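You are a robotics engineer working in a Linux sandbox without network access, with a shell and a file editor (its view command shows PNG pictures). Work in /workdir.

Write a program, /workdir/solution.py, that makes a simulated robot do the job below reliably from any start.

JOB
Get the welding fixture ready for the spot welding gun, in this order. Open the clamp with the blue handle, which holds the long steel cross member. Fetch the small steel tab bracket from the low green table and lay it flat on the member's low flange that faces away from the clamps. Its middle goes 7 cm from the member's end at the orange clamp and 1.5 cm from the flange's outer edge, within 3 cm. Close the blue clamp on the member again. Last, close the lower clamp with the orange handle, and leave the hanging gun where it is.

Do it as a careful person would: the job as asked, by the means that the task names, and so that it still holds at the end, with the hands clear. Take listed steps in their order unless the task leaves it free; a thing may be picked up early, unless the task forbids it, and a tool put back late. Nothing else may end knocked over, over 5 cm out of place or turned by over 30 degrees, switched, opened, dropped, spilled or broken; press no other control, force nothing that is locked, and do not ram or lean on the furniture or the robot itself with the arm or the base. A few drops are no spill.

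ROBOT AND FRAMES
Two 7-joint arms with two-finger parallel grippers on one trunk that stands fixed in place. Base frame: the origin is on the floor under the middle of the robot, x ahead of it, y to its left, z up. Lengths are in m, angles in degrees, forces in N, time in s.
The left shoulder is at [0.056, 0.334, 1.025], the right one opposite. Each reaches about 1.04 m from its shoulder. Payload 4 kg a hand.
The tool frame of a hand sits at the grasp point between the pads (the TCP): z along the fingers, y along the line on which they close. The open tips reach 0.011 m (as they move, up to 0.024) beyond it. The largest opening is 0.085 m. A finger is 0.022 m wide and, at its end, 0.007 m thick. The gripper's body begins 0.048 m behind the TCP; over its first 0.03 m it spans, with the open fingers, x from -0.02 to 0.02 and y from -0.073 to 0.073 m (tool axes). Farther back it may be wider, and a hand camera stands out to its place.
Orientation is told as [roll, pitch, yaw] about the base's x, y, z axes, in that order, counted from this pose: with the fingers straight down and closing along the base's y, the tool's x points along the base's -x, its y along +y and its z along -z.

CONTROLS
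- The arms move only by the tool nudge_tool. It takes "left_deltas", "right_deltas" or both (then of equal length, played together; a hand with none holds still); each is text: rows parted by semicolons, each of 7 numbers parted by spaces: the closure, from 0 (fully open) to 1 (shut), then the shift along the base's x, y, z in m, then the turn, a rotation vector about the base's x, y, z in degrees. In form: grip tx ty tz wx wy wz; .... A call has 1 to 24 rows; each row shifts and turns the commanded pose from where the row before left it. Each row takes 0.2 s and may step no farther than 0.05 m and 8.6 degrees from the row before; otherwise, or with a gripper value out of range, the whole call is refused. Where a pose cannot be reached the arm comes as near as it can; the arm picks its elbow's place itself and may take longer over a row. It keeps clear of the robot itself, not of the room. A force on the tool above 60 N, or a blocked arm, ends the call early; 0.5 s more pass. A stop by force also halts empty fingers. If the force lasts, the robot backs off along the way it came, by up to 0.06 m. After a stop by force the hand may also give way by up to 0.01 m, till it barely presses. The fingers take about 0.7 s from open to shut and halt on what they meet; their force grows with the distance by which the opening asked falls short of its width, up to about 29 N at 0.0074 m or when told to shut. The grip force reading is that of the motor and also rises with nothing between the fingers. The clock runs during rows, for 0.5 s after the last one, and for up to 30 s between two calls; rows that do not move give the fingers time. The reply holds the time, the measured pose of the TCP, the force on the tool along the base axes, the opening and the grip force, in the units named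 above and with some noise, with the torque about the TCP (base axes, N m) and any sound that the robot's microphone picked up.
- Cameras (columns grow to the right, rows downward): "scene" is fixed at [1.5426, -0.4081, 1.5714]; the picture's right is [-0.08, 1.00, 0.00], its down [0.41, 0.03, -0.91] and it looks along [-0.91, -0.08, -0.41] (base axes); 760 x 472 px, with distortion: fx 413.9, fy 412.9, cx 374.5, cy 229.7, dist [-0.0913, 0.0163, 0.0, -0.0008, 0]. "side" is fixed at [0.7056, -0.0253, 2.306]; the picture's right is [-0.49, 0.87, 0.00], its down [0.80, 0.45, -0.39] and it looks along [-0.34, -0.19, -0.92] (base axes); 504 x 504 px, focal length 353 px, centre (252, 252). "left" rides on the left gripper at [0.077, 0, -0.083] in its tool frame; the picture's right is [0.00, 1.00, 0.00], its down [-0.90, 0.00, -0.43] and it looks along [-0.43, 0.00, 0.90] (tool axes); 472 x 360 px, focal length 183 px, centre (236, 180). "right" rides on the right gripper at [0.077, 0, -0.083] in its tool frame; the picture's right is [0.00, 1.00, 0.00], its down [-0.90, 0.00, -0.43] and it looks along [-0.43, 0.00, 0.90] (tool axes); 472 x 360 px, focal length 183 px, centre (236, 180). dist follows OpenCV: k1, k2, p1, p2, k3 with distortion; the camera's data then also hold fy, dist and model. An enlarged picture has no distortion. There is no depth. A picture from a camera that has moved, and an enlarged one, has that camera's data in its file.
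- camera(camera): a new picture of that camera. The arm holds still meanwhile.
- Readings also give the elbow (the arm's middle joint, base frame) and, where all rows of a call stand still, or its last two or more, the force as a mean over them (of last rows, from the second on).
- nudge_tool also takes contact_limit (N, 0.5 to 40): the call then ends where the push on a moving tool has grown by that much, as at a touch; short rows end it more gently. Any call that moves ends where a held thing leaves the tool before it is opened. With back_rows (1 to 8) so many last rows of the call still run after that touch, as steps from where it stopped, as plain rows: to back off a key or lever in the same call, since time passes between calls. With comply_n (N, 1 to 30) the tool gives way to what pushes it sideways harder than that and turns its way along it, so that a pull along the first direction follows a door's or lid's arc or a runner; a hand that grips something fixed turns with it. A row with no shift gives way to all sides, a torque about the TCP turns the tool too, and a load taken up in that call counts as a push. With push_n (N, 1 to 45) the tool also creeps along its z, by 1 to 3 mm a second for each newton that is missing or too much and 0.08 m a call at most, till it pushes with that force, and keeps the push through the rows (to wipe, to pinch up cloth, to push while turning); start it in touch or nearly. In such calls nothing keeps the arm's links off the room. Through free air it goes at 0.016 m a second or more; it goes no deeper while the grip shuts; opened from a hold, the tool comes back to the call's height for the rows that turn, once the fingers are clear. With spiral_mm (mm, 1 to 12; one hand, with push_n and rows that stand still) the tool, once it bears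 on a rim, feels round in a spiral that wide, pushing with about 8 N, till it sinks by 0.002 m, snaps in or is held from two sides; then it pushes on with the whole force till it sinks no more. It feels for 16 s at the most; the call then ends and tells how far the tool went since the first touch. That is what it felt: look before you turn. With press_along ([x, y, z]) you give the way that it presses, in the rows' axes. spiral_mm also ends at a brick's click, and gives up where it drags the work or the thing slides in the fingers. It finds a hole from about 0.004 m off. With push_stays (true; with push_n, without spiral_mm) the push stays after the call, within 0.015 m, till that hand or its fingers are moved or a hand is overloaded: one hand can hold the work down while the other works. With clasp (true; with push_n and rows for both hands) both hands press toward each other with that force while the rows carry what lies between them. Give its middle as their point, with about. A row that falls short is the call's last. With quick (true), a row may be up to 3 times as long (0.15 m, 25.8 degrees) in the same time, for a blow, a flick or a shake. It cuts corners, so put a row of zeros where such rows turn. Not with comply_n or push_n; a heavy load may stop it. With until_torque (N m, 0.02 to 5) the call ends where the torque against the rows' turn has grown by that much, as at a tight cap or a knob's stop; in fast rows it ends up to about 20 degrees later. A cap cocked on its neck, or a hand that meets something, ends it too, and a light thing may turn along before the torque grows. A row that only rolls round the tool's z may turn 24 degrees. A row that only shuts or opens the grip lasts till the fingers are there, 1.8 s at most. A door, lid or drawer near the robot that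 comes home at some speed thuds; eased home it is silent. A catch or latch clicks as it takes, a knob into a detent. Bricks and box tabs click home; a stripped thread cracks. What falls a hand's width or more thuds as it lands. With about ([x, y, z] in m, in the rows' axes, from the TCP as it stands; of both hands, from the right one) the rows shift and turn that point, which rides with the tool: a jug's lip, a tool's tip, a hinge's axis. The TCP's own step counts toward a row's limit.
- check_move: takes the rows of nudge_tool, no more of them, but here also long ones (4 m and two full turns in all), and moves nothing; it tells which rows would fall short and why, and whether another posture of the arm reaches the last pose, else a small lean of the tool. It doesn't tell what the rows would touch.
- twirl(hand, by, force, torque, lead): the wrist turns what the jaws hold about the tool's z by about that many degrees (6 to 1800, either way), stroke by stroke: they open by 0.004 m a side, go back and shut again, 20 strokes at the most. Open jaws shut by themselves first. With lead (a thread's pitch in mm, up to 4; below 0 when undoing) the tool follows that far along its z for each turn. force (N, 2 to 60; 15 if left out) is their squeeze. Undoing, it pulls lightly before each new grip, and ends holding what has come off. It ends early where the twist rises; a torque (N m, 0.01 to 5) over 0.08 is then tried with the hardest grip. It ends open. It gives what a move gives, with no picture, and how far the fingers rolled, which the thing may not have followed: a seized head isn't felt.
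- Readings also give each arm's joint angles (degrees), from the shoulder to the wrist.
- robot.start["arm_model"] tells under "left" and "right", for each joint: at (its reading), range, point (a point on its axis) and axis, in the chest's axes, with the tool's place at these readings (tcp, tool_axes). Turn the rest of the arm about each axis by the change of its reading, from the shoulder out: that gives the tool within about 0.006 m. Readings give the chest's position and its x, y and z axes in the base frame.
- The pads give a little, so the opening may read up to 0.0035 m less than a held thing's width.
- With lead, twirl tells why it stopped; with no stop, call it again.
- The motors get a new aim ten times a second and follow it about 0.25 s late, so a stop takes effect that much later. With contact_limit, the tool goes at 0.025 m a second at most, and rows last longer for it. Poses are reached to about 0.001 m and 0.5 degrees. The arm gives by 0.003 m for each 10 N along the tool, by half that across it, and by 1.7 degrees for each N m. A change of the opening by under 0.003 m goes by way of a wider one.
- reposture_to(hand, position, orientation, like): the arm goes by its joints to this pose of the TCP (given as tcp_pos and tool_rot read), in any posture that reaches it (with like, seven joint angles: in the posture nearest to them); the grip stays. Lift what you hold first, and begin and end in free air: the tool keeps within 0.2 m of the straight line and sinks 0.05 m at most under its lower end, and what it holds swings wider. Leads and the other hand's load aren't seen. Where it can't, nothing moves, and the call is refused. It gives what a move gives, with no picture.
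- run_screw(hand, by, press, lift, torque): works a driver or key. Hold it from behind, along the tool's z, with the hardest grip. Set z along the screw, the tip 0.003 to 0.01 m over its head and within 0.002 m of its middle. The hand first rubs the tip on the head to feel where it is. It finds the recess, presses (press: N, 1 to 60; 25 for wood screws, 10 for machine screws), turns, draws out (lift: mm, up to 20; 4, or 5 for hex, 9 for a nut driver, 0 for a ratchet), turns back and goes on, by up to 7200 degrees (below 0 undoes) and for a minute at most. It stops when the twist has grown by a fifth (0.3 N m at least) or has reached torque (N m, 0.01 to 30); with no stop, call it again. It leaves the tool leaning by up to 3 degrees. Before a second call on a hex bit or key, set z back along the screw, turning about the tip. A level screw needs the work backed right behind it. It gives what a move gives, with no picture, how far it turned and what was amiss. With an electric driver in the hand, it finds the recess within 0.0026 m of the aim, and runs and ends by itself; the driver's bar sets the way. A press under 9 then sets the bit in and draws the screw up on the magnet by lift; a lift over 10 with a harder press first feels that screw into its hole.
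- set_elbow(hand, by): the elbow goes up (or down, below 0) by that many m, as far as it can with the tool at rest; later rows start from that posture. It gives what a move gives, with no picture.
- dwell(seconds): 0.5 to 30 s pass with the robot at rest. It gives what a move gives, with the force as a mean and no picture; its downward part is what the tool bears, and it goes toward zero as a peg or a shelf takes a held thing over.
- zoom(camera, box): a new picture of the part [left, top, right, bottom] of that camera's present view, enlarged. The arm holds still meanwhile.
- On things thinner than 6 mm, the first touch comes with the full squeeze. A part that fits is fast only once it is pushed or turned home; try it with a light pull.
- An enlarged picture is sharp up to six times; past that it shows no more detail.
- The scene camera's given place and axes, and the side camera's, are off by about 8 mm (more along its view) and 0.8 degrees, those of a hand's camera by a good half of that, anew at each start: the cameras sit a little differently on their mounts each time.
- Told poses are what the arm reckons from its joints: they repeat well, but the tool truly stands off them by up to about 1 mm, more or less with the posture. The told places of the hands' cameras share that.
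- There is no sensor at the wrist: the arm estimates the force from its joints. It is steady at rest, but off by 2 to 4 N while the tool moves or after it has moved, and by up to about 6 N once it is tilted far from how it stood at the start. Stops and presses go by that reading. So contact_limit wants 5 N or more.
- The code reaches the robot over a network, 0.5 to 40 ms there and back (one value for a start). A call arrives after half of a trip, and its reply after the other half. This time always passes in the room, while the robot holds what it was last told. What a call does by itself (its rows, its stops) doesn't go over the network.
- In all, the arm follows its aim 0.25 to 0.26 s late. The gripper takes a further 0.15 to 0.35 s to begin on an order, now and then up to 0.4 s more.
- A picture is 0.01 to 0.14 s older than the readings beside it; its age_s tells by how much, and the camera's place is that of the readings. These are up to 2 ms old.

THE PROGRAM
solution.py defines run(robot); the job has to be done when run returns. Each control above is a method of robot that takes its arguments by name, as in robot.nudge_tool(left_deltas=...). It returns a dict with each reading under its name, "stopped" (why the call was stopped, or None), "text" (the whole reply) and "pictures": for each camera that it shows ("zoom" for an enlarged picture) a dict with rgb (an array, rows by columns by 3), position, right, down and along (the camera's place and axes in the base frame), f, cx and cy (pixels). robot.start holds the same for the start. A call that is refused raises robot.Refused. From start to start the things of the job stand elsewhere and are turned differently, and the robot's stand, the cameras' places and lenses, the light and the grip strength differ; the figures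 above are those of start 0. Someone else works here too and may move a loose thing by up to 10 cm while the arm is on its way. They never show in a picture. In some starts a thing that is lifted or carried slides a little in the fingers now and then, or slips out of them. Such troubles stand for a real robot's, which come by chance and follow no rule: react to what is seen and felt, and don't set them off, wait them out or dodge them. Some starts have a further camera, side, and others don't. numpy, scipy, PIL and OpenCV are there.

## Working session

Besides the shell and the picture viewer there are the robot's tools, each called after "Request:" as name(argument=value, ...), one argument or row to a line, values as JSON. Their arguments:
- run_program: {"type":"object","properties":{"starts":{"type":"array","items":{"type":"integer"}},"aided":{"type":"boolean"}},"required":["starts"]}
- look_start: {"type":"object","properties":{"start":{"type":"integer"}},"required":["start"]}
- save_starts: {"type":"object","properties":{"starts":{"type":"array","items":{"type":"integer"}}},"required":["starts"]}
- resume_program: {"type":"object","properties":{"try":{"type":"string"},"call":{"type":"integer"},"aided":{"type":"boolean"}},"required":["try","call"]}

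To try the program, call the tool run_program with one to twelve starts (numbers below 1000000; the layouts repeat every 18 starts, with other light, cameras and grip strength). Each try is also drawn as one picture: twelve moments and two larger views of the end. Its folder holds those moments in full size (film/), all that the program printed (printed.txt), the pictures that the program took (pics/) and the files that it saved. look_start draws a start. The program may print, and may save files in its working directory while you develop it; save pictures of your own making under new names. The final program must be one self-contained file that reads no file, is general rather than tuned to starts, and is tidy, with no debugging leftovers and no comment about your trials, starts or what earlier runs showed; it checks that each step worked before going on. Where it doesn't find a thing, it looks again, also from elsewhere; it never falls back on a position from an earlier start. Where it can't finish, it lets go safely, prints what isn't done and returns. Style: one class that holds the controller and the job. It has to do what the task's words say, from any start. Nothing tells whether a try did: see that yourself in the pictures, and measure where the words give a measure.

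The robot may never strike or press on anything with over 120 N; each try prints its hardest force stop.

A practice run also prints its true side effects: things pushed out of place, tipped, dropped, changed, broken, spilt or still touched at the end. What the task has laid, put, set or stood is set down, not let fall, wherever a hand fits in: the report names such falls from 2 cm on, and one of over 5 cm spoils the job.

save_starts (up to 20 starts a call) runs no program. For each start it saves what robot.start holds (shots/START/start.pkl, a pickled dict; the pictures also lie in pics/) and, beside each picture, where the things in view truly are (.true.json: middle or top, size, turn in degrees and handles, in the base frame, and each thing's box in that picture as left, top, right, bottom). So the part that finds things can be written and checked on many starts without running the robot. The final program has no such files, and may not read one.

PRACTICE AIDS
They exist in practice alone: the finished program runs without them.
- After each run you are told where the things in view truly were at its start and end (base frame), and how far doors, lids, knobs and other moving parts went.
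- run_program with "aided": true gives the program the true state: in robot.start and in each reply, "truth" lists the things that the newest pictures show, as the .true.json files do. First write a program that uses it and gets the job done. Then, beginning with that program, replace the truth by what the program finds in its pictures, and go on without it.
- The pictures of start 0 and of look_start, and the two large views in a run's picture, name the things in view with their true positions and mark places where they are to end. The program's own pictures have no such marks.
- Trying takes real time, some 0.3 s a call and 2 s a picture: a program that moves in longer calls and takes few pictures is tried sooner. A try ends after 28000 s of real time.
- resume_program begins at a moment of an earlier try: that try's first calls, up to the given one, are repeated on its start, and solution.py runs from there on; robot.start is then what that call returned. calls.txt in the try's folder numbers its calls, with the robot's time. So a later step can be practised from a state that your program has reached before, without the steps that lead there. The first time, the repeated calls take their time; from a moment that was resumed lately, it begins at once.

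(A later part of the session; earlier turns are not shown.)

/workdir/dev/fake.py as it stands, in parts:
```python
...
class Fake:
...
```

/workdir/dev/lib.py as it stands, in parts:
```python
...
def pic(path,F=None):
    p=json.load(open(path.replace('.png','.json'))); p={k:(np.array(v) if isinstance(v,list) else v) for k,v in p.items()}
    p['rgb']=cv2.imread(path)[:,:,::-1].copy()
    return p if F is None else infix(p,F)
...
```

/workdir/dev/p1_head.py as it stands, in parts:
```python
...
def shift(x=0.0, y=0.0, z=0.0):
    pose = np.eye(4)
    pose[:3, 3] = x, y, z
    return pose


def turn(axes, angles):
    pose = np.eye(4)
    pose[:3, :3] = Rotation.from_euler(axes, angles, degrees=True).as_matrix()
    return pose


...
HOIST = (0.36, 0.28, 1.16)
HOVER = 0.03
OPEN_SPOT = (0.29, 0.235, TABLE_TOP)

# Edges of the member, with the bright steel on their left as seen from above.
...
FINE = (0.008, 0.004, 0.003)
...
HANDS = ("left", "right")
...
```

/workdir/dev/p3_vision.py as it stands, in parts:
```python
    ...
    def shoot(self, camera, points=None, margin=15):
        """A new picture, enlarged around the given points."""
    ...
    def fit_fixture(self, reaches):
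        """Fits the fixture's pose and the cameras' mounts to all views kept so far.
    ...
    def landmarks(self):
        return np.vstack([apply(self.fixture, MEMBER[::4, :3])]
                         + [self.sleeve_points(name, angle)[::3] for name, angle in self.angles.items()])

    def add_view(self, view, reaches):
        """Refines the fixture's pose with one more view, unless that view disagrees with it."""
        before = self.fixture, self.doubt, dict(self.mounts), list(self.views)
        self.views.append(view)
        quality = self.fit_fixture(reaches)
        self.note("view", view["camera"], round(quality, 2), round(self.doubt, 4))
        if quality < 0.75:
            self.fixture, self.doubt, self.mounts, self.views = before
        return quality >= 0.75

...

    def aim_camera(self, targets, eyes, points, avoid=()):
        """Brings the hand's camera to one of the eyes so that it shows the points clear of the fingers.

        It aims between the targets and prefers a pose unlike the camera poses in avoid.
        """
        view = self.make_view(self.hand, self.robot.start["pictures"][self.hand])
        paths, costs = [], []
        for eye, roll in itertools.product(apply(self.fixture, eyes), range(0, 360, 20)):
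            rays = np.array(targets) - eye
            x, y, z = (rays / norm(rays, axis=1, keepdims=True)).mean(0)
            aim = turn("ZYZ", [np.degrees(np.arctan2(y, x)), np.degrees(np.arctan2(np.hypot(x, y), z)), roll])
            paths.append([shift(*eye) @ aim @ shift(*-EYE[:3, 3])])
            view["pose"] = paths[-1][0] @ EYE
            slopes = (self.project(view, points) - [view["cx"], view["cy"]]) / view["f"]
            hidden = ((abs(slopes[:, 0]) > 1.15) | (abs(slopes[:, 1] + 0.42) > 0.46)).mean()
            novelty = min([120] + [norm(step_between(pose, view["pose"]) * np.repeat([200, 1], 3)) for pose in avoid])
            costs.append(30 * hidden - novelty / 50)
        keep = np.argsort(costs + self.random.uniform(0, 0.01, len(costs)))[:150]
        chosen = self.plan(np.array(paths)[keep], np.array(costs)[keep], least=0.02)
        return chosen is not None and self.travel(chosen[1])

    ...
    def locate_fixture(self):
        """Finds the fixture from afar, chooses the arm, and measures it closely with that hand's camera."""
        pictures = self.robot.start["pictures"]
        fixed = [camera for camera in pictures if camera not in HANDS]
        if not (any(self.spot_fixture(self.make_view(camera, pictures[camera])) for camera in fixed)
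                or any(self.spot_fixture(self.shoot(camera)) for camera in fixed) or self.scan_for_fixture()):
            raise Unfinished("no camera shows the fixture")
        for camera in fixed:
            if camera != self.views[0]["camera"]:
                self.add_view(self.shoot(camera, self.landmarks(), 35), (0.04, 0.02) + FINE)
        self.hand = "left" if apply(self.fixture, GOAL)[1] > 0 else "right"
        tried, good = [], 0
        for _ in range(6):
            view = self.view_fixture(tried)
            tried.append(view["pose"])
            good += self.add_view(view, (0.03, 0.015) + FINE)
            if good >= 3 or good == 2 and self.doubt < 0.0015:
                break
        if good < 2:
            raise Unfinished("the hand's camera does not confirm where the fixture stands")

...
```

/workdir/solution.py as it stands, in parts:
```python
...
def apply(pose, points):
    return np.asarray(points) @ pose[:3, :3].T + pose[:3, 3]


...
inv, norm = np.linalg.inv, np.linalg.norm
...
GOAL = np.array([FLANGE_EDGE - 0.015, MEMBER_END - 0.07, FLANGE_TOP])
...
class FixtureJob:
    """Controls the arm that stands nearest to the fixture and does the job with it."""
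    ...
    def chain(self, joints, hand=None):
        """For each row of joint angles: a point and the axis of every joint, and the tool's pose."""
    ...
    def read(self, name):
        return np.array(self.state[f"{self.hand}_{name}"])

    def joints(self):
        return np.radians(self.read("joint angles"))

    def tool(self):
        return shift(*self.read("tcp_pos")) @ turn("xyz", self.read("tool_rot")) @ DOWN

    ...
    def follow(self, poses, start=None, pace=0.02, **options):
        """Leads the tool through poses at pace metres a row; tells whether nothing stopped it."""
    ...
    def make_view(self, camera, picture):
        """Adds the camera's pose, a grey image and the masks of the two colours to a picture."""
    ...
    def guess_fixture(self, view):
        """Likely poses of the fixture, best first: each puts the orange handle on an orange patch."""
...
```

```bash
cd /workdir/dev; cat p4_job.py p9_log.py; cat build.sh lg.sh; cat fake.py; cat t4.py; ls; ls ../runs 2>/dev/null | tail -30; ls ..
```

```text
    # ---- Working the clamps ----

    def handle_hold(self, name, angle, side, when_shut, when_open, flip):
        """The tool's pose with a handle between the pads; its lean changes evenly along the arc."""
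        lean = np.interp(angle, (SHUT, OPEN), (when_shut, when_open))
        return (self.handle_frame(name, angle) @ shift(z=CLAMPS[name]["hold"])
                @ turn("ZY", [side, lean]) @ DOWN @ turn("z", flip))

    def plan_swing(self, name, target):
        """Chooses how to take a handle to the target or, where the arm is cramped, part of the way.

        Returns the angle at which the swing ends, the hold, the tool's path and the first posture.
        """
        clamp, start = CLAMPS[name], self.angles[name]
        ends = (target, (start + target) / 2) if abs(target - start) > 60 else (target,)
        for least, end in itertools.product((0.025, 0.01), ends):
            sides = clamp["sides"] + clamp["loose sides"] * (min(start, end) > 30)
            holds = list(itertools.product(sides, *clamp["leans"], (0, 180)))
            paths = []
            for hold in holds:
                arc = [self.handle_hold(name, angle, *hold) for angle in np.linspace(start, end, 11)]
                paths.append([arc[0] @ shift(z=-back) for back in (0.075, 0.04)] + arc
                             + [arc[-1] @ shift(z=-back) for back in (0.04, 0.075)])
            costs = [0.7 * (side % 90 != 0) + abs(a - b) / 100 for side, a, b, _ in holds]
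            chosen = self.plan(paths, costs, name, least)
            if chosen is not None:
                return end, holds[chosen[0]], paths[chosen[0]], chosen[1]
        raise Unfinished(f"the arm cannot reach the {name} handle")

    def swing_handle(self, name, target, beyond):
        """Takes a handle between the pads and leads it along its arc, slowly at both ends.

        The arm gives under the toggle's force, so it aims beyond the end by some degrees
        and takes that back as the fingers open.
        """
        self.grip(0.06)
        end, hold, path, posture = self.plan_swing(name, target)
        self.note("swing", name, end, hold)
        if not self.travel(posture):
            return
        past = self.handle_hold(name, end + beyond * (end == target), *hold)
        if (self.follow(path[2:3], contact_limit=15) and 0.015 < self.grip(0) < 0.035
                and self.follow(path[3:4], start=path[2], pace=0.003)
                and self.follow(path[4:-3], start=path[3], pace=0.01)):
            self.angles[name] = end
            if self.follow([path[-3], past], start=path[-4], pace=0.002, contact_limit=CLAMPS[name]["push"]):
                self.opening = 0.06
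                self.follow([past, path[-3]], start=past, pace=0.006)
        self.grip(0.06)
        self.follow([self.tool() @ shift(z=-0.075)], pace=0.01)

    def set_clamp(self, name, target):
        """Works a clamp till its handle is seen at the target."""
        sweep = np.vstack([self.sleeve_points(name, angle) for angle in np.linspace(SHUT, OPEN, 4)])
        for beyond in (8, 10, 12, 14, 14, 14):
            self.swing_handle(name, target, -beyond if target == SHUT else 0)
            if abs(self.measure_handle(name, self.shoot(self.hand, sweep)) - target) <= (2.5 if target == SHUT else 8):
                return
        raise Unfinished(f"the {name} handle stays at {self.angles[name]:.0f} degrees")

    # ---- Moving the bracket ----

    def carry_path(self, pose, spot, grasp, winding):
        """Tool poses that go down to the bracket and take it, upright and above the table, to a spot."""
        taken, laid = pose @ grasp.pose(), spot @ grasp.held()
        path = [taken @ shift(z=-back) for back in (0.06, 0.03, 0, 0.05)]
        lifted, hovering = path[-1][:3, 3], laid[:3, 3] + [0, 0, HOVER]
        bend = apply(self.fixture, HOIST) if hovering[2] - lifted[2] > 0.2 else (lifted + hovering) / 2
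        yaw = (heading(spot) - heading(pose) + 180) % 360 - 180
        yaw -= 360 * np.sign(yaw) * winding
        righting = step_between(turn("z", yaw) @ taken, laid) * [0, 0, 0, 1, 1, 1]
        for s in np.arange(1, 11) / 10:
            path.append(turn("z", (s - 1) * yaw) @ offset(s * righting) @ turn("z", yaw) @ taken)
            path[-1][:3, 3] = (1 - s) ** 2 * lifted + 2 * s * (1 - s) * bend + s ** 2 * hovering
        return path + [laid]

    def plan_carry(self, pose):
        """Chooses how to take the bracket to its place or, failing that, to where it is easier to take.

        Returns the spot, the grasp, the way round that it turns and the arm's first posture.
        """
        on_flange = [(self.fixture @ shift(*GOAL) @ turn("z", -90 * np.sign(lean)), lean, winding)
                     for lean in (-25, -20, -15, 15, 20, 25) for winding in (0, 1)]
        on_table = [(self.fixture @ shift(*OPEN_SPOT) @ turn("z", yaw), lean, 0)
                    for lean in (-55, -42, -28, -14, 0, 14, 28, 42, 55) for yaw in (20, 70, 120)]
        for endings, across, rocks, twists in ((on_flange, False, range(0, 21, 5), (0,)),
                                               (on_flange, False, range(0, 26, 5), (-20, 0, 20)),
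                                               (on_table, True, (0,), (-25, 0, 25)),
                                               (on_table, False, (-15, 0, 15, 25), (-20, 0, 20))):
            options = [(spot, Grasp(across, lean, flip, rock, twist), winding) for (spot, lean, winding), flip, rock, twist
                       in itertools.product(endings, (0, 180), rocks, twists)]
            costs = [abs(grasp.lean) / 30 + abs(grasp.rock) / 15 + abs(grasp.twist) / 30 + winding
                     for _, grasp, winding in options]
            self.opening = options[-1][1].opening()
            chosen = self.plan([self.carry_path(pose, *option) for option in options], costs, "bracket")
            if chosen is not None:
                return *options[chosen[0]], chosen[1]
        raise Unfinished("the arm cannot reach the bracket where it lies")

    def holding(self):
        """Tells whether there is still something between the shut fingers."""
        return self.read("grip_width") > 0.0008

    def let_go(self, retreat):
        self.grip(self.read("grip_width") + 0.02)
        self.load = None
        self.follow([retreat @ self.tool()], pace=0.01)

    def pick(self, path, grasp):
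        """Goes down to the bracket and pinches it; backs off again where that fails."""
        self.follow(path[1:2])
        self.follow(path[2:3], pace=0.003, contact_limit=8)
        if self.is_at(path[2]) and grasp.width() - 0.004 < self.grip(0) < grasp.width() + 0.003 and self.holding():
            self.load = inv(grasp.held())
            return True
        self.grip(grasp.opening())
        self.follow(path[:1])
        return False

    def touchdown(self, tool, spot):
        """The tool's pose, turned like the given one, in which the bracket as held meets the spot."""
        held = tool @ self.load
        return shift(*spot[:3, 3] - [*held[:2, 3], apply(held, CORNERS)[:, 2].min()]) @ tool

    def convey(self, path, spot):
        """Carries the bracket till it hovers over the spot; on the way to the flange it watches for sliding."""
        def stretch(poses, pace, look):
            arrived = self.follow(poses, pace=pace) and self.holding()
            if arrived and look and self.in_place(spot):
                self.look_in_hand()
            return arrived

        return (stretch(path[3:4], 0.01, False) and stretch(path[4:11], 0.025, True)
                and stretch(path[11:13] + [shift(z=HOVER) @ self.touchdown(path[-1], spot)], 0.015, True))

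    def lower(self, laid):
        """Lowers the tool to a pose; tells whether the bracket is felt to rest at about that height."""
        self.follow([shift(z=0.012) @ laid], pace=0.004, contact_limit=8)
        for _ in range(2):
            touched = not self.follow([shift(z=-0.015) @ laid], pace=0.0012, contact_limit=6)
            if self.tool()[2, 3] - laid[2, 3] < 0.01:
                return touched and self.holding()
        return False

    def put_back(self, path):
        """Frees the fingers; a bracket that they still hold first goes back to where it was taken."""
        if self.holding():
            nearest = norm(step_between(np.array(path[:-1]), self.tool())[:, :3], axis=1).argmin()
            self.follow(path[nearest:2:-1], pace=0.015)
            self.lower(path[2])
            self.let_go(path[0] @ inv(path[2]))
        self.grip(0.05)
        self.load = None

    def carry_bracket(self, pose):
        """Picks the bracket up and lays it down elsewhere; where it is then seen to lie, or None."""
        spot, grasp, winding, posture = self.plan_carry(pose)
        self.note("pick", tuple(grasp), winding, apply(inv(self.fixture), spot[:3, 3]).round(2))
        self.grip(grasp.opening())
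        pose = self.look_near(pose) if self.travel(posture) else None
        if pose is None:
            return None
        path = self.carry_path(pose, spot, grasp, winding)
        if not self.keeps_clear(path):
            self.note("MARK not clear")
            return pose
        try:
            if self.pick(path, grasp) and self.convey(path, spot) and self.lower(self.touchdown(path[-1], spot)):
                self.let_go(shift(z=0.05))
                return self.look_near(spot)
        finally:
            if self.load is not None:
                self.put_back(path)
        return None

    def in_place(self, pose):
        return norm(apply(inv(self.fixture), pose[:3, 3]) - GOAL) < 0.02

    def fetch_bracket(self):
        """Brings the bracket to the flange, again if need be, till it is seen in its place."""
        pose = self.find_bracket()
        for _ in range(12):
            pose = self.carry_bracket(pose)
            if pose is None:
                pose = self.find_bracket()
            if self.in_place(pose):
                return
        raise Unfinished("the bracket does not get to its place")

    # ---- The job ----

    def check_result(self):
        """Looks once more that the bracket lies in its place and both handles are home."""
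        pose = self.find_on_flange()
        if pose is None or not self.in_place(pose):
            raise Unfinished("the bracket is no longer seen in its place")
        view = self.view_fixture()
        for name in CLAMPS:
            if self.measure_handle(name, view) > SHUT + 5:
                self.set_clamp(name, SHUT)

    def withdraw(self):
        """Opens the hand and takes the arm back to where it began."""
        if self.views:
            self.grip(0.06)
            self.travel(np.radians(self.robot.start[self.hand + "_joint angles"]))

    def work(self):
        steps = [("finding the fixture", self.locate_fixture),
                 ("opening the blue clamp", lambda: self.set_clamp("blue", OPEN)),
                 ("laying the bracket on the flange", self.fetch_bracket),
                 ("closing the blue clamp", lambda: self.set_clamp("blue", SHUT)),
                 ("closing the orange clamp", lambda: self.set_clamp("orange", SHUT)),
                 ("the last check", self.check_result)]
        for k, (_, step) in enumerate(steps):
            try:
                step()
            except (Unfinished, self.robot.Refused) as reason:
                print(f"Not done: {', '.join(name for name, _ in steps[k:])} ({reason}).")
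                break
        self.withdraw()


def run(robot):
    FixtureJob(robot).work()


class _Spy:
    def __init__(s, r):
        s.r = r; s.start = r.start; s.Refused = r.Refused; s.n = 0
        s.T = {t['name']: t for t in r.start.get('truth', [])}
    def __getattr__(s, k):
        def f(**a):
            s.n += 1
            o = getattr(s.r, k)(**a)
            s.T.update({t['name']: t for t in o.get('truth', [])})
            return o
        return f
def _note(self, *a):
    T = self.robot.T; a = list(a)
    if a[0] == 'bracket' and a[1] is not None:
        P = a[1]; c = apply(P, [0, 0, .011])
        a[1] = (apply(inv(self.fixture), c).round(3), round(float(np.degrees(np.arctan2(P[1, 0], P[0, 0]))), 1), round(float(np.degrees(np.arccos(min(1, P[2, 2])))), 1))
        if 'steel tab bracket' in T:
            t = T['steel tab bracket']; a += ['ERR', ((c - t['centre']) * 1000).round(1), t['yaw'], t['tilt'], 'AT', apply(inv(self.fixture), t['centre']).round(3)]
    elif a[0] == 'bracket' and 'steel tab bracket' in T:
        t = T['steel tab bracket']; a += [t['yaw'], t['tilt'], 'AT', apply(inv(self.fixture), t['centre']).round(3)]
    if a[0] == 'view' and 'blue clamp handle' in T:
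        b = T['blue clamp handle']; F = shift(*b['pivot'][:2]) @ turn('z', np.degrees(np.arctan2(b['axis'][1], b['axis'][0])) + 90)
        a += ['ERR', ((apply(inv(F) @ self.fixture, GOAL) - GOAL) * 1000).round(1), step_between(F, self.fixture)[5].round(2), 'mount', (self.mounts[a[1]] * [1e3, 1e3, 1e3, 1, 1, 1]).round(1)]
    if a[0] == 'angle' and T: a += ['TRUE', T.get(a[1] + ' clamp handle', {}).get('now')]
    with open('log.txt', 'a') as f, np.printoptions(suppress=True): print(self.robot.n, *a, file=f)
FixtureJob.note = _note
_run = run
def run(robot):
    _run(_Spy(robot))
cd /workdir/dev; cat p1_head.py p2_motion.py p3_vision.py p4_job.py p9_log.py > ../solution.py; python3 -c "import sys; sys.path.insert(0,'..'); import solution"
#!/bin/sh
# short log of runs
for d in "$@"; do echo "== $d $(cat $d/printed.txt)"; grep -E "^[0-9]+ (bracket|pick|swing|angle)|left the|thud|passed its|blocked|Refus|MARK" $d/log.txt | sed -E 's/array//g; s/ +/ /g; s/\[(0\.[0-9]+, ){5}/[/' | cut -c1-${W:-170}; done
import sys,time,numpy as np
sys.path.insert(0,'/workdir')
from lib import load
import solution as S
from scipy.spatial.transform import Rotation
class Fake:
    class Refused(Exception): pass
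    def __init__(s,i):
        s.start,T,s.F=load(i); s.start['truth']=list(T.values()); s.T=T; s.s=dict(s.start); s.s['text']=''; s.k=S.FixtureJob(s)
    def set(s,h,q):
        s.k.hand=h; P=s.k.chain(q[None])[2][0]; s.s=dict(s.s)
        s.s[h+'_joint angles']=np.degrees(q); s.s[h+'_tcp_pos']=P[:3,3]; s.s[h+'_tool_rot']=Rotation.from_matrix((P@S.DOWN)[:3,:3]).as_euler('xyz',degrees=True); return s.s
    def reposture_to(s,hand,position,orientation,like): return s.set(hand,np.radians(like))
    def nudge_tool(s,**k):
        h='left' if 'left_deltas' in k else 'right'; s.k.hand=h; q=np.radians(s.s[h+'_joint angles'])[None]; P=s.k.chain(q)[2][0]
        for r in k[h+'_deltas'].split(';'):
            r=np.array(r.split(),float); t=P[:3,3]+r[1:4]; P=S.offset(r[1:])@P; P[:3,3]=t; q,_=s.k.solve(q,P[None],3)
        return s.set(h,q[0])
    def camera(s,**k): return s.s
    zoom=camera
if __name__=='__main__':
    S.FixtureJob.note=lambda s,*a: print('  ',*a) if a[0] in('plan',) else (print('   route',a[1],end='') if a[0]=='route' else None)
    import builtins
    S.print=lambda *a: None if 'angle' in str(a[0]) else print('  ',*a,end='')
    for i in map(int,sys.argv[1:]):
        t=time.time(); print('==',i)
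        try: S.run(Fake(i))
        except Exception as e: print('FAIL',repr(e))
        print(round(time.time()-t,1),'s')
from fake import *
from solution import *
last={}
FixtureJob.note=lambda s,*a: last.update(a=a)
def job(i):
    r=Fake(i);j=FixtureJob(r);j.fixture=r.F;j.hand='left' if apply(j.fixture,GOAL)[1]>0 else 'right';j.opening=.03;j.angles['blue']=OPEN;return j
def best(j,B,leans,side=False):
    paths=[];par=[]
    for lean,flip in itertools.product(leans,(0,180)):
        G=(shift(0.02,0,.004)@turn('y',lean)@turn('z',flip) if side else shift(LENGTH/2-SHEET/2,0,0.006+0.011*abs(np.sin(np.radians(lean))))@turn('x',lean)@turn('z',90+flip))@DOWN@shift(z=-FINGERTIP)
        paths.append([shift(z=h)@B@G for h in(.07,.035,0)]);par.append((lean,flip))
    r=j.plan(paths,0,'bracket',least=-0.02)
    return '   --   ' if r is None else f"{last['a'][3]*1000:3.0f}/{par[r[0]][0]:3d} "
if __name__=='__main__':
  for i in (0,2,4,17,3,9):
    j=job(i);print('layout',i,'place',[best(j,j.fixture@shift(*GOAL)@turn('z',90),[l]) for l in(0,-10,-15,-20,-25)])
    for y in(.15,.2,.25):
        print('  y',y,'tab',*[best(j,j.fixture@shift(x,y,.58)@turn('z',90),(-25,-20,-15,-10,0)) for x in(.17,.21,.26,.32,.38)],'side',*[best(j,j.fixture@shift(x,y,.58)@turn('z',90),(0,15,30),True) for x in(.17,.21,.26,.32,.38)])
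boxes.py
build.sh
fake.py
lg.sh
lib.py
m0.png
m1.png
m2.png
mont.py
p1_head.py
p2_motion.py
p3_vision.py
p4_job.py
p4_old.py
p9_aided.py
p9_chaos.py
p9_exp.py
p9_log.py
t.png
t1.py
t10.py
t11.py
t12.py
t13.py
t14.py
t15.py
t16.py
t2.png
t2.py
t3.py
t4.py
t5.py
t6.py
t7.py
t8.py
t9.py
tile.py
010_start7
011_start1
012_start1
013_start1
014_start1
014_start11
014_start12
014_start17
014_start8
014_start9
015_start12
015_start17
016_start12
016_start13
016_start14
016_start15
016_start16
016_start17
017_start22
017_start24
017_start27
017_start28
017_start35
017_start53
018_start18
018_start19
018_start21
018_start22
018_start27
018_start30
dev
pics
runs
shots
solution.py
start0
```

```bash
cd /workdir/dev; cat lib.py; cat t10.py; echo ----; cat t15.py; ls ../runs/018_start18 ../runs/018_start18/pics | head -50; ls ../shots | wc -l; ls ../runs | wc -l
```

```text
import pickle,json,glob,numpy as np,cv2
def load(i):
    s=pickle.load(open(f'/workdir/shots/{i}/start.pkl','rb'))
    T={}
    for f in glob.glob(f'/workdir/shots/{i}/pics/*.true.json'):
        for t in json.load(open(f))['things']: T[t['name']]=t
    b=T['blue clamp handle']; yaw=np.radians(round(np.degrees(np.arctan2(b['axis'][1],b['axis'][0]))+90))
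    F=np.eye(4); F[:2,:2]=[[np.cos(yaw),-np.sin(yaw)],[np.sin(yaw),np.cos(yaw)]]; F[:2,3]=b['pivot'][:2]
    if abs(yaw-np.pi/4)<.01 and abs(b['pivot'][0]-.636)<.001: F[:2,3]=[0.6364,0.1414]
    return s,T,F
def proj(p,X):
    d=np.asarray(X,float)-p['position']; z=d@p['along']; x=d@p['right']/z; y=d@p['down']/z
    if p.get('dist') is not None:
        k1,k2,p1,p2,k3=p['dist']; r=x*x+y*y; s=1+k1*r+k2*r*r+k3*r**3
        x,y=x*s+2*p1*x*y+p2*(r+2*x*x),y*s+p1*(r+2*y*y)+2*p2*x*y
    return np.stack([p['f']*x+p['cx'],p.get('fy',p['f'])*y+p['cy']],-1),z
def ray(p,uv):
    K=np.array([[p['f'],0,p['cx']],[0,p.get('fy',p['f']),p['cy']],[0,0,1.]])
    x,y=cv2.undistortPoints(np.array([[uv]],float),K,np.array(p.get('dist',np.zeros(5)),float))[0,0]
    d=np.array(p['along'])+x*np.array(p['right'])+y*np.array(p['down']); return d/np.linalg.norm(d)
def infix(p,F):
    q=dict(p); q['position']=F[:3,:3].T@(np.array(p['position'])-F[:3,3])
    for k in('right','down','along'): q[k]=F[:3,:3].T@np.array(p[k])
    return q
def tri(obs):
    A=np.zeros((3,3));b=np.zeros(3);L=[]
    for p,uv in obs:
        d=ray(p,uv);M=np.eye(3)-np.outer(d,d);A+=M;b+=M@p['position'];L.append((M,p['position']))
    X=np.linalg.solve(A,b); return X.round(4),[round(float(np.linalg.norm(M@(X-o))),3) for M,o in L]
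def cam(i,c='scene'):
    s,T,F=load(i); return infix(s['pictures'][c],F)
def pic(path,F=None):
    p=json.load(open(path.replace('.png','.json'))); p={k:(np.array(v) if isinstance(v,list) else v) for k,v in p.items()}
    p['rgb']=cv2.imread(path)[:,:,::-1].copy()
    return p if F is None else infix(p,F)
def onplane(p,uv,ax,val):
    d=ray(p,uv); return (p['position']+d*(val-p['position'][ax])/d[ax]).round(4)
from t4 import *
import multiprocessing as mp, sys
def f(i):
    j=job(i); j.opening=0.022; res=[]
    for y in (.1,.15,.2):
      for yaw in (45,90,135):
        out=[]
        for x in (.17,.21,.27,.34,.41):
            try:
                s,g,w,q=j.plan_carry(j.fixture@shift(x,y,.58)@turn('z',yaw))
                out.append(f"{'F' if s[2,3]>1 else 't'}{'a' if g[0] else ' '}{g[1]:3d},{g[3]:3d},{g[4]:3d}:{last['a'][3]*1000:2.0f}")
            except Unfinished: out.append('       --       ')
        res.append(f"{i} y {y:.2f} {yaw:3d} "+'|'.join(out))
    return '\n'.join(res)
with mp.Pool(2) as p: print(*p.map(f,map(int,sys.argv[1:])),sep='\n')
----
# whole job on a kinematic stand-in with true poses: counts planning failures
from fake import *
from solution import *
import collections
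class Dry(FixtureJob):
    def note(s,*a):
        if a[0]=='plan': s.plans.append((float(a[3]),a[-1]))
        if a[0]=='HOP': s.hops+=1
        if a[0]=='swing': s.ev.append(str(int(a[2]))+str(a[3]).replace(' ',''))
        if 'MARK' in a[0]: s.ev.append(s.stage+':'+a[0][5:]+str(a[1:]))
    def shoot(s,camera,points=None,margin=0): return dict(pose=s.tool()@EYE)
    def grip(s,o):
        s.opening=o; return s.w
    def route(s,g):
        n=FixtureJob.route(s,g)
        if n: s.len.append(round(float(norm(np.diff(n,axis=0),axis=1).sum()),1))
        return n
    def holding(s): return True
    def lower(s,spot): return s.follow([spot@inv(s.load)])
    def pick(s,path,grasp):
        s.w=grasp.width(); return FixtureJob.pick(s,path,grasp)
    def look_in_hand(s): return True
    def look_near(s,e): return e
def dry(i,seed,B=None):
    r=Fake(i); r.s['stopped']=None; j=Dry(r); j.random=np.random.default_rng(seed); j.fixture=r.F; j.hand='left' if apply(j.fixture,GOAL)[1]>0 else 'right'
    j.plans=[];j.hops=0;j.ev=[];j.len=[]; t=time.time()
    b=r.T['steel tab bracket']; B=shift(*b['centre'][:2],TABLE_TOP)@turn('z',b['yaw']) if B is None else j.fixture@B
    try:
        j.stage='view'; tried=[]; j.doubt=.012
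        for k in range(3): tried.append(j.view_fixture(tried)['pose']); j.doubt=.003 if k==0 else .001
        j.stage='open'; j.w=.025
        for k in range(3):
            j.swing_handle('blue',OPEN,0)
            if j.angles['blue']==OPEN: break
            j.ev.append('open again')
        j.stage='find'; eyes=list(itertools.product((0.18,0.24,0.3),(0.26,0.32),(0.82,0.88))); area=apply(j.fixture,list(itertools.product((0.17,0.41),(.1,.29),[TABLE_TOP])))
        if not j.aim_camera(area,eyes,area): j.ev.append('no table view')
        j.stage='carry'; j.w=.002
        for k in range(3):
            B=j.carry_bracket(B) 
            if B is None: j.ev.append('carry failed'); break
            if j.in_place(B): break
            j.ev.append('regrasp')
        j.w=.025
        for n in CLAMPS:
            j.stage=n
            for k in range(3):
                j.swing_handle(n,SHUT,-6)
                if j.angles[n]==SHUT: break
                j.ev.append(n+' again')
        j.stage='end'; j.view_fixture(); j.stage='home'; j.travel(np.radians(r.start[j.hand+'_joint angles']))
    except Unfinished as e: j.ev.append(str(e))
    print(i,seed,f'{time.time()-t:.0f}s hops',j.hops,'len',j.len,'gap',[int(p[0]*1000) for p in j.plans],j.ev,flush=True)
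    return j
if __name__=='__main__':
    for i in map(int,sys.argv[2:]): dry(i,int(sys.argv[1]))
../runs/018_start18:
calls.txt
film
film.png
log.txt
pics
printed.txt
solution.py

../runs/018_start18/pics:
000_left.json
000_left.png
000_right.json
000_right.png
000_scene.json
000_scene.png
000_side.json
000_side.png
001_zoom.json
001_zoom.png
002_zoom.json
002_zoom.png
010_right.json
010_right.png
012_right.json
012_right.png
013_right.json
013_right.png
018_right.json
018_right.png
021_zoom.json
021_zoom.png
024_zoom.json
024_zoom.png
36
47
```

```bash
cd /workdir/runs; for d in 0*; do [ -f $d/log.txt ] && echo "$d $(grep -E '^[0-9]+ view' $d/log.txt | awk '{printf "%s:%s(%s) ", $3,$4,$5}')"; done; ls ../runs | head -30
```

```text
008_start0 scene:1.31(0.0199) side:1.47(0.0128) right:1.48(0.0073) right:1.48(0.0038) right:1.5(0.0027) 
008_start3 scene:1.39(0.0188) side:1.49(0.0122) left:1.48(0.0073) left:1.47(0.0039) left:1.41(0.0016) 
008_start4 scene:1.5(0.0265) side:1.47(0.0137) right:1.48(0.0075) right:1.46(0.0039) right:1.44(0.0023) 
009_start0 scene:1.31(0.0199) side:1.47(0.0128) right:1.48(0.0073) right:1.48(0.0038) right:1.5(0.0027) 
009_start3 scene:1.39(0.0188) side:1.49(0.0122) left:1.5(0.0073) left:1.47(0.0039) left:1.41(0.0016) 
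009_start9 scene:1.5(0.0177) side:1.43(0.0115) left:1.48(0.0072) left:1.5(0.0038) left:1.41(0.002) 
010_start0 scene:1.31(0.0199) side:1.47(0.0128) right:1.48(0.0073) right:1.48(0.0038) right:1.47(0.0027) 
010_start1 scene:0.99(0.0228) side:1.22(0.0139) right:1.5(0.0075) right:1.48(0.0039) right:1.48(0.0027) 
010_start2 scene:1.2(0.0261) side:1.47(0.0143) right:1.45(0.0075) right:1.5(0.0039) right:1.4(0.0026) 
010_start5 scene:1.31(0.02) side:1.49(0.0125) right:1.41(0.0073) right:1.47(0.0039) right:1.43(0.0017) 
010_start6 scene:1.16(0.0206) side:1.5(0.0125) right:1.41(0.0074) right:1.46(0.0037) right:1.43(0.0025) 
010_start7 scene:0.63(0.049) side:1.22(0.0169) scene:1.41(0.0138) left:1.41(0.0073) left:1.5(0.0037) left:1.44(0.0019) 
014_start1 scene:0.99(0.0228) side:1.22(0.0139) right:1.5(0.0075) right:1.48(0.0039) right:1.48(0.0027) 
014_start11 scene:1.41(0.0208) side:1.49(0.0124) right:1.5(0.0073) right:1.41(0.0037) right:1.47(0.0023) 
014_start12 scene:1.44(0.0213) side:1.45(0.0118) left:1.41(0.0071) 
014_start17 scene:1.46(0.0214) side:1.49(0.0123) right:1.37(0.0072) right:1.39(0.0038) right:1.48(0.0028) 
014_start8 scene:1.37(0.0202) side:1.49(0.0125) right:1.48(0.0072) right:1.48(0.0038) right:1.43(0.0028) 
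014_start9 scene:1.5(0.0177) side:1.43(0.0115) left:1.5(0.0072) left:1.5(0.0038) left:1.41(0.002) 
015_start12 
015_start17 
016_start12 scene:1.44(0.0213) side:1.45(0.0118) left:1.41(0.0071) left:1.5(0.0052) left:1.39(0.002) 
016_start13 scene:1.48(0.0215) side:1.22(0.013) left:1.38(0.0071) left:1.5(0.0053) left:1.5(0.0021) 
016_start14 scene:1.37(0.0239) side:1.22(0.0141) right:1.48(0.0074) right:1.48(0.0038) right:1.48(0.0038) 
016_start15 scene:1.41(0.0272) side:1.47(0.0135) right:1.48(0.0075) right:1.48(0.0038) right:1.37(0.0029) 
016_start16 scene:1.43(0.022) side:1.47(0.0133) right:1.48(0.0074) right:1.45(0.0038) right:1.5(0.0014) 
016_start17 scene:1.46(0.0214) side:1.49(0.0123) right:1.37(0.0072) right:1.39(0.0038) right:1.39(0.0038) 
017_start22 scene:1.19(0.0246) side:1.5(0.0126) right:1.48(0.0074) right:1.47(0.0039) right:1.48(0.003) 
017_start24 scene:1.24(0.0212) side:1.22(0.0132) right:1.43(0.0074) right:1.47(0.0039) right:1.37(0.002) 
017_start27 scene:1.46(0.0175) side:1.43(0.0115) left:1.48(0.0073) left:1.41(0.0036) left:1.5(0.002) 
017_start28 scene:1.37(0.0258) side:1.47(0.0132) right:1.48(0.0074) right:1.47(0.0039) right:1.48(0.0022) 
017_start35 scene:1.1(0.0184) side:1.49(0.0118) right:1.47(0.0071) right:1.5(0.007) right:1.23(0.0062) 
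017_start53 scene:1.5(0.0221) side:1.22(0.013) right:1.5(0.0072) right:1.41(0.0038) right:1.41(0.0038) 
018_start18 scene:0.82(0.027) side:0.13(0.0195) right:0.37(0.0103) right:0.33(0.0105) right:0.27(0.0105) right:0.36(0.0096) right:0.31(0.0103) right:0.29(0.0101) 
018_start19 scene:1.41(0.0206) side:1.47(0.0132) right:1.41(0.0073) right:1.47(0.0039) right:1.48(0.0032) 
018_start21 scene:1.48(0.0226) side:1.49(0.0127) left:1.41(0.0072) left:1.5(0.0036) left:1.48(0.0022) 
018_start22 scene:1.19(0.0246) side:1.5(0.0126) right:1.48(0.0074) right:1.47(0.0039) right:1.48(0.0029) 
018_start27 scene:1.46(0.0175) side:1.43(0.0115) left:1.48(0.0073) left:1.41(0.0036) left:1.5(0.002) 
018_start30 scene:1.39(0.0213) side:1.47(0.0123) left:1.48(0.0073) left:1.39(0.0037) left:1.39(0.0021) 
002_start10
002_start3
003_start10
004_start10
005_start10
006_start10
008_start0
008_start3
008_start4
009_start0
009_start3
009_start9
010_start0
010_start1
010_start2
010_start5
010_start6
010_start7
011_start1
012_start1
013_start1
014_start1
014_start11
014_start12
014_start17
014_start8
014_start9
015_start12
015_start17
016_start12
```

Request:
save_starts(
  starts=[36,37,38,39,40,41,42,43,44,45,46,47,48,49,50,51,52,53,54,55],
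)

```text
shots/36: start.pkl, pics/000_scene.true.json, pics/000_right.true.json, pics/000_left.true.json, pics/000_side.true.json
shots/37: start.pkl, pics/000_scene.true.json, pics/000_right.true.json, pics/000_left.true.json, pics/000_side.true.json
shots/38: start.pkl, pics/000_scene.true.json, pics/000_right.true.json, pics/000_left.true.json, pics/000_side.true.json
shots/39: start.pkl, pics/000_scene.true.json, pics/000_right.true.json, pics/000_left.true.json, pics/000_side.true.json
shots/40: start.pkl, pics/000_scene.true.json, pics/000_right.true.json, pics/000_left.true.json, pics/000_side.true.json
shots/41: start.pkl, pics/000_scene.true.json, pics/000_right.true.json, pics/000_left.true.json, pics/000_side.true.json
shots/42: start.pkl, pics/000_scene.true.json, pics/000_right.true.json, pics/000_left.true.json, pics/000_side.true.json
shots/43: start.pkl, pics/000_scene.true.json, pics/000_right.true.json, pics/000_left.true.json, pics/000_side.true.json
shots/44: start.pkl, pics/000_scene.true.json, pics/000_right.true.json, pics/000_left.true.json, pics/000_side.true.json
shots/45: start.pkl, pics/000_scene.true.json, pics/000_right.true.json, pics/000_left.true.json, pics/000_side.true.json
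shots/46: start.pkl, pics/000_scene.true.json, pics/000_right.true.json, pics/000_left.true.json, pics/000_side.true.json
shots/47: start.pkl, pics/000_scene.true.json, pics/000_right.true.json, pics/000_left.true.json, pics/000_side.true.json
shots/48: start.pkl, pics/000_scene.true.json, pics/000_right.true.json, pics/000_left.true.json, pics/000_side.true.json
shots/49: start.pkl, pics/000_scene.true.json, pics/000_right.true.json, pics/000_left.true.json, pics/000_side.true.json
shots/50: start.pkl, pics/000_scene.true.json, pics/000_right.true.json, pics/000_left.true.json, pics/000_side.true.json
shots/51: start.pkl, pics/000_scene.true.json, pics/000_right.true.json, pics/000_left.true.json, pics/000_side.true.json
shots/52: start.pkl, pics/000_scene.true.json, pics/000_right.true.json, pics/000_left.true.json, pics/000_side.true.json
shots/53: start.pkl, pics/000_scene.true.json, pics/000_right.true.json, pics/000_left.true.json, pics/000_side.true.json
shots/54: start.pkl, pics/000_scene.true.json, pics/000_right.true.json, pics/000_left.true.json, pics/000_side.true.json
shots/55: start.pkl, pics/000_scene.true.json, pics/000_right.true.json, pics/000_left.true.json, pics/000_side.true.json
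```

Request:
save_starts(
  starts=[56,57,58,59,60,61,62,63,64,65,66,67,68,69,70,71,72,73,74,75],
)

```text
shots/56: start.pkl, pics/000_scene.true.json, pics/000_right.true.json, pics/000_left.true.json, pics/000_side.true.json
shots/57: start.pkl, pics/000_scene.true.json, pics/000_right.true.json, pics/000_left.true.json, pics/000_side.true.json
shots/58: start.pkl, pics/000_scene.true.json, pics/000_right.true.json, pics/000_left.true.json, pics/000_side.true.json
shots/59: start.pkl, pics/000_scene.true.json, pics/000_right.true.json, pics/000_left.true.json, pics/000_side.true.json
shots/60: start.pkl, pics/000_scene.true.json, pics/000_right.true.json, pics/000_left.true.json, pics/000_side.true.json
shots/61: start.pkl, pics/000_scene.true.json, pics/000_right.true.json, pics/000_left.true.json, pics/000_side.true.json
shots/62: start.pkl, pics/000_scene.true.json, pics/000_right.true.json, pics/000_left.true.json, pics/000_side.true.json
shots/63: start.pkl, pics/000_scene.true.json, pics/000_right.true.json, pics/000_left.true.json, pics/000_side.true.json
shots/64: start.pkl, pics/000_scene.true.json, pics/000_right.true.json, pics/000_left.true.json, pics/000_side.true.json
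shots/65: start.pkl, pics/000_scene.true.json, pics/000_right.true.json, pics/000_left.true.json, pics/000_side.true.json
shots/66: start.pkl, pics/000_scene.true.json, pics/000_right.true.json, pics/000_left.true.json, pics/000_side.true.json
shots/67: start.pkl, pics/000_scene.true.json, pics/000_right.true.json, pics/000_left.true.json, pics/000_side.true.json
shots/68: start.pkl, pics/000_scene.true.json, pics/000_right.true.json, pics/000_left.true.json, pics/000_side.true.json
shots/69: start.pkl, pics/000_scene.true.json, pics/000_right.true.json, pics/000_left.true.json, pics/000_side.true.json
shots/70: start.pkl, pics/000_scene.true.json, pics/000_right.true.json, pics/000_left.true.json, pics/000_side.true.json
shots/71: start.pkl, pics/000_scene.true.json, pics/000_right.true.json, pics/000_left.true.json, pics/000_side.true.json
shots/72: start.pkl, pics/000_scene.true.json, pics/000_right.true.json, pics/000_left.true.json, pics/000_side.true.json
shots/73: start.pkl, pics/000_scene.true.json, pics/000_right.true.json, pics/000_left.true.json, pics/000_side.true.json
shots/74: start.pkl, pics/000_scene.true.json, pics/000_right.true.json, pics/000_left.true.json, pics/000_side.true.json
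shots/75: start.pkl, pics/000_scene.true.json, pics/000_right.true.json, pics/000_left.true.json, pics/000_side.true.json
```

Request:
save_starts(
  starts=[76,77,78,79,80,81,82,83,84,85,86,87,88,89,90,91,92,93,94,95],
)

```text
shots/76: start.pkl, pics/000_scene.true.json, pics/000_right.true.json, pics/000_left.true.json, pics/000_side.true.json
shots/77: start.pkl, pics/000_scene.true.json, pics/000_right.true.json, pics/000_left.true.json, pics/000_side.true.json
shots/78: start.pkl, pics/000_scene.true.json, pics/000_right.true.json, pics/000_left.true.json, pics/000_side.true.json
shots/79: start.pkl, pics/000_scene.true.json, pics/000_right.true.json, pics/000_left.true.json, pics/000_side.true.json
shots/80: start.pkl, pics/000_scene.true.json, pics/000_right.true.json, pics/000_left.true.json, pics/000_side.true.json
shots/81: start.pkl, pics/000_scene.true.json, pics/000_right.true.json, pics/000_left.true.json, pics/000_side.true.json
shots/82: start.pkl, pics/000_scene.true.json, pics/000_right.true.json, pics/000_left.true.json, pics/000_side.true.json
shots/83: start.pkl, pics/000_scene.true.json, pics/000_right.true.json, pics/000_left.true.json, pics/000_side.true.json
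shots/84: start.pkl, pics/000_scene.true.json, pics/000_right.true.json, pics/000_left.true.json, pics/000_side.true.json
shots/85: start.pkl, pics/000_scene.true.json, pics/000_right.true.json, pics/000_left.true.json, pics/000_side.true.json
shots/86: start.pkl, pics/000_scene.true.json, pics/000_right.true.json, pics/000_left.true.json, pics/000_side.true.json
shots/87: start.pkl, pics/000_scene.true.json, pics/000_right.true.json, pics/000_left.true.json, pics/000_side.true.json
shots/88: start.pkl, pics/000_scene.true.json, pics/000_right.true.json, pics/000_left.true.json, pics/000_side.true.json
shots/89: start.pkl, pics/000_scene.true.json, pics/000_right.true.json, pics/000_left.true.json, pics/000_side.true.json
shots/90: start.pkl, pics/000_scene.true.json, pics/000_right.true.json, pics/000_left.true.json, pics/000_side.true.json
shots/91: start.pkl, pics/000_scene.true.json, pics/000_right.true.json, pics/000_left.true.json, pics/000_side.true.json
shots/92: start.pkl, pics/000_scene.true.json, pics/000_right.true.json, pics/000_left.true.json, pics/000_side.true.json
shots/93: start.pkl, pics/000_scene.true.json, pics/000_right.true.json, pics/000_left.true.json, pics/000_side.true.json
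shots/94: start.pkl, pics/000_scene.true.json, pics/000_right.true.json, pics/000_left.true.json, pics/000_side.true.json
shots/95: start.pkl, pics/000_scene.true.json, pics/000_right.true.json, pics/000_left.true.json, pics/000_side.true.json
```

```bash
cd /workdir/dev; cat > t17.py <<'EOF'
from fake import *
from solution import *
import multiprocessing as mp
FixtureJob.note=lambda s,*a: None
def f(i):
    r=Fake(i); j=FixtureJob(r); out=[]
    for c in ('scene','side','left','right'):
        v=j.make_view(c,r.start['pictures'][c]); G=j.guess_fixture(v)
        e=[norm(apply(inv(r.F)@g,GOAL)-GOAL) for g in G]
        k=next((k for k,x in enumerate(e) if x<0.08),None)
        out.append('  --  ' if not G else f'x{min(e)*100:3.0f}  ' if k is None else f'{k}:{e[k]*1000:3.0f} ')
    return f'{i:2d} '+''.join(out)
with mp.Pool(2) as p: R=p.map(f,range(96))
for l in range(18): print(' | '.join(R[l::18]))
EOF
time python3 t17.py
```

```text
 0 0: 24 0:  6   --  x 12   | 18 0: 37 0: 16   --  x 12   | 36 0: 32 0: 12   --  x 12   | 54 0: 34 0: 13   --  x 10   | 72 0: 22 0:  1   --  0: 59  | 90 0: 31 0:  7   --  x 14  
 1 0:  9 0: 15   --  x 17   | 19 0: 17 0: 10   --  3: 69  | 37 0: 11 0: 12   --  x 13   | 55 0: 26 0: 15   --  x  9   | 73 0: 22 0:  8   --  x 13   | 91 0: 16 0:  7   --  x 10  
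 2 0:  9 0: 21   --  x 17   | 20 0: 17 0: 27   --  5: 55  | 38 0: 20 0:  5   --  5: 52  | 56 0: 17 0: 14   --  x  8   | 74 0: 35 0: 20   --  x 13   | 92 0: 30 0:  6   --  5: 58 
 3 0: 20 0: 12 0: 47   --   | 21 0: 27 0:  8 0: 43   --   | 39 0: 20 0: 34 0: 68   --   | 57 0: 21 0: 10 0: 51   --   | 75 0: 21 0: 20 0: 40   --   | 93 0: 24 0: 25 0: 51   --  
 4 0: 24 0:  6   --  0: 55  | 22 0: 20 0: 24   --  0: 55  | 40 0: 33 0:  8   --  0: 73  | 58 0: 31 0:  9   --  0: 50  | 76 0: 41 0: 14   --  0: 46  | 94 0: 13 0:  5   --  0: 51 
 5 0: 26 0: 14   --  x 13   | 23 0: 42 0: 13   --  x 11   | 41 0: 15 0: 12   --  x 12   | 59 0: 10 0: 12   --  2: 76  | 77 0:  9 0: 11   --  0: 48  | 95 0: 28 0: 15   --  x 18  
 6 0: 26 0: 25   --  x 11   | 24 0: 32 0: 19   --  x 11   | 42 0: 37 0: 13   --  0: 52  | 60 0: 15 0: 10   --  x 12   | 78 0: 27 0:  8   --  x 13  
 7 0: 36 0:  7 0: 52   --   | 25 0: 16 0:  9 0: 50   --   | 43 0: 20 0: 19 0: 40   --   | 61 0: 18 0: 16 0: 22   --   | 79 0: 13 0: 31 0: 40   --  
 8 0: 15 0: 11   --  x  8   | 26 0: 45 0: 18   --  1: 53  | 44 0: 10 0: 17   --  x 14   | 62 0: 16 0: 21   --  0: 49  | 80 0: 17 0:  7   --  x 14  
 9 0: 19 0: 21 0: 61   --   | 27 0:  6 0: 19 0:  9   --   | 45 0: 25 0: 30 1: 45   --   | 63 0: 18 0: 14 0: 31   --   | 81 0: 21 0: 19 0: 62   --  
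10 0:  8 0: 19   --  x 14   | 28 0: 23 0: 19   --  x 14   | 46 0: 31 0: 11   --  x 13   | 64 0: 22 0: 12   --  x  9   | 82 0: 28 0: 14   --  5: 80 
11 0: 10 0:  6   --  0: 52  | 29 0: 11 0: 17   --  0: 57  | 47 0: 18 0: 12   --  x 12   | 65 0: 14 0: 22   --  x 11   | 83 0: 27 0: 12   --  0: 44 
12 0: 24 0:  6 0: 46   --   | 30 0: 24 0:  7 0: 43   --   | 48 0: 16 0:  6 0: 59   --   | 66 0: 11 0: 19 1: 51   --   | 84 0: 10 0: 22 0: 40   --  
13 0: 13 0:  9 0: 43   --   | 31 0: 23 0: 15 0: 61   --   | 49 0: 23 0: 19 0: 21   --   | 67 0: 18 0: 18 0: 42   --   | 85 0: 20 0: 19 0: 66   --  
14 0: 27 0: 11   --  x 12   | 32 0: 16 0: 17   --  x 13   | 50 0: 24 0: 18   --  x 10   | 68 0: 15 0: 11   --  x 85   | 86 0: 17 0: 15   --  x 12  
15 0: 20 0: 21   --  x 12   | 33 0: 11 0: 14   --  5: 73  | 51 0: 13 0: 17   --  3: 52  | 69 0: 10 0: 19   --  x 63   | 87 0: 26 0: 12   --  x 12  
16 0: 18 0: 11   --  x 20   | 34 0: 19 0: 20   --  x 12   | 52 0:  6 0: 17   --    --   | 70 0:  7 0: 14   --  x 13   | 88 0: 26 0: 27   --  x 12  
17 0: 17 0: 11 x 53  4: 53  | 35 0: 18 0:  3 x 40  x 15   | 53 0: 22 0:  6 x 54  5: 58  | 71 0: 16 0:  9 x 54  x 12   | 89 0: 28 0:  9 x 53  x 12  
real	0m58.333s
user	1m40.114s
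sys	0m9.148s
```

```bash
cd /workdir/dev; python3 - <<'EOF'
s=open('p3_vision.py').read()
a=s.index("    def add_view(self, view, reaches):"); b=s.index("    def aim_camera(")
s=s[:a]+'''    def add_view(self, view, reaches, guesses):
        """Fits the fixture with one more view, from each guess, and keeps the best fit if the view bears it out.

        A fit that ends far from the first guess has to be all the better.
        """
        views, mounts = self.views, self.mounts
        outcomes = [(0.75, self.fixture, self.doubt, mounts, views)]
        for guess in guesses:
            self.fixture, self.mounts, self.views = guess, dict(mounts), views + [dict(view)]
            quality = self.fit_fixture(reaches + FINE)
            strayed = norm(self.fixture[:3, 3] - guesses[0][:3, 3]) > 0.07
            outcomes.append((quality - 0.3 * strayed, self.fixture, self.doubt, self.mounts, self.views))
        _, self.fixture, self.doubt, self.mounts, self.views = max(outcomes, key=lambda outcome: outcome[0])
        self.note("view", view["camera"], [round(float(o[0]), 2) for o in outcomes[1:]], round(self.doubt, 4))
        return self.views is not views

    def spot_fixture(self, view):
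        """Tries to find the fixture in one camera's view and confirms it in an enlarged picture."""
        guesses = self.guess_fixture(view)
        if not guesses:
            return False
        self.fixture = guesses[0]
        return self.add_view(self.shoot(view["camera"], self.landmarks(), 25), (0.02, 0.015), guesses)

    def scan_for_fixture(self):
        """Looks round with the hands' cameras: each hand rises a little and turns where it stands."""
        for self.hand in HANDS:
            way = -np.sign(self.joints()[6]) * (self.chain(self.joints()[None])[1][0, 6] @ self.tool()[:3, 2])
            self.follow([shift(z=LOOKOUT - self.tool()[2, 3]) @ self.tool()], contact_limit=10)
            for _ in range(6):
                if self.spot_fixture(self.shoot(self.hand)):
                    return True
                self.follow([self.tool() @ turn("z", 45 * way)], contact_limit=10)
        return False

'''+s[b:]
s=s.replace('''self.add_view(self.shoot(camera, self.landmarks(), 35), (0.04, 0.02) + FINE)''','''self.add_view(self.shoot(camera, self.landmarks(), 35), (0.04, 0.02), [self.fixture])''')
s=s.replace('''            good += self.add_view(view, (0.03, 0.015) + FINE)
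''','''            good += (self.add_view(view, (0.03, 0.015), [self.fixture])
                     or self.add_view(view, (0.02, 0.015), [self.fixture] + self.guess_fixture(view)))
''')
open('p3_vision.py','w').write(s)
s=open('p1_head.py').read()
s=s.replace("HOVER = 0.03\n","HOVER = 0.03\nLOOKOUT = 1.35\n")
open('p1_head.py','w').write(s)
EOF
sh build.sh
cat > t18.py <<'EOF'
# replays stored pictures, scene camera only
from fake import *
from solution import *
from lib import pic
import multiprocessing as mp, glob, os, re
def f(d):
    i=int(d.split('start')[1]); r=Fake(i); j=FixtureJob(r); out=[]
    def note(*a):
        out.append(f"{a[1][:2]} {a[2]} e{norm(apply(inv(r.F)@j.fixture,GOAL)-GOAL)*1000:.0f}")
    j.note=note
    calls=[(int(l.split()[0]),l.split()[2]) for l in open(d+'/log.txt') if re.match(r'\d+ view',l)]
    if not calls: return ''
    P=lambda n: pic([p for p in glob.glob(f'{d}/pics/{n:03d}_*.png')][0])
    G=j.guess_fixture(j.make_view('scene',r.start['pictures']['scene'])); j.fixture=G[0]
    j.add_view(j.make_view('scene',P(calls[0][0])),(0.02,0.015),G)
    for n,c in calls:
        if c in HANDS: j.add_view(j.make_view(c,P(n)),(0.03,0.015),[j.fixture])
    return f'{i:2d} '+' '.join(out)
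D={d.split('start')[1]:d for d in sorted(glob.glob('/workdir/runs/0*')) if os.path.exists(d+'/log.txt') and d.split('/')[-1][:3] not in('015',)}
with mp.Pool(2) as p: print(*p.map(f,D.values()),sep='\n')
EOF
time python3 t18.py
```

```text
multiprocessing.pool.RemoteTraceback: 
"""
Traceback (most recent call last):
  File "/workdir/dev/t18.py", line 17, in f
    if c in HANDS: j.add_view(j.make_view(c,P(n)),(0.03,0.015),[j.fixture])
                                            ~^^^
  File "/workdir/dev/t18.py", line 13, in <lambda>
    P=lambda n: pic([p for p in glob.glob(f'{d}/pics/{n:03d}_*.png')][0])
                    ~~~~~~~~~~~~~~~~~~~~~~~~~~~~~~~~~~~~~~~~~~~~~~~~~^^^
IndexError: list index out of range
"""

The above exception was the direct cause of the following exception:

Traceback (most recent call last):
  File "/workdir/dev/t18.py", line 20, in <module>
    with mp.Pool(2) as p: print(*p.map(f,D.values()),sep='\n')
                                 ~~~~~^^^^^^^^^^^^^^
IndexError: list index out of range

real	0m6.515s
user	0m10.650s
sys	0m0.664s
```

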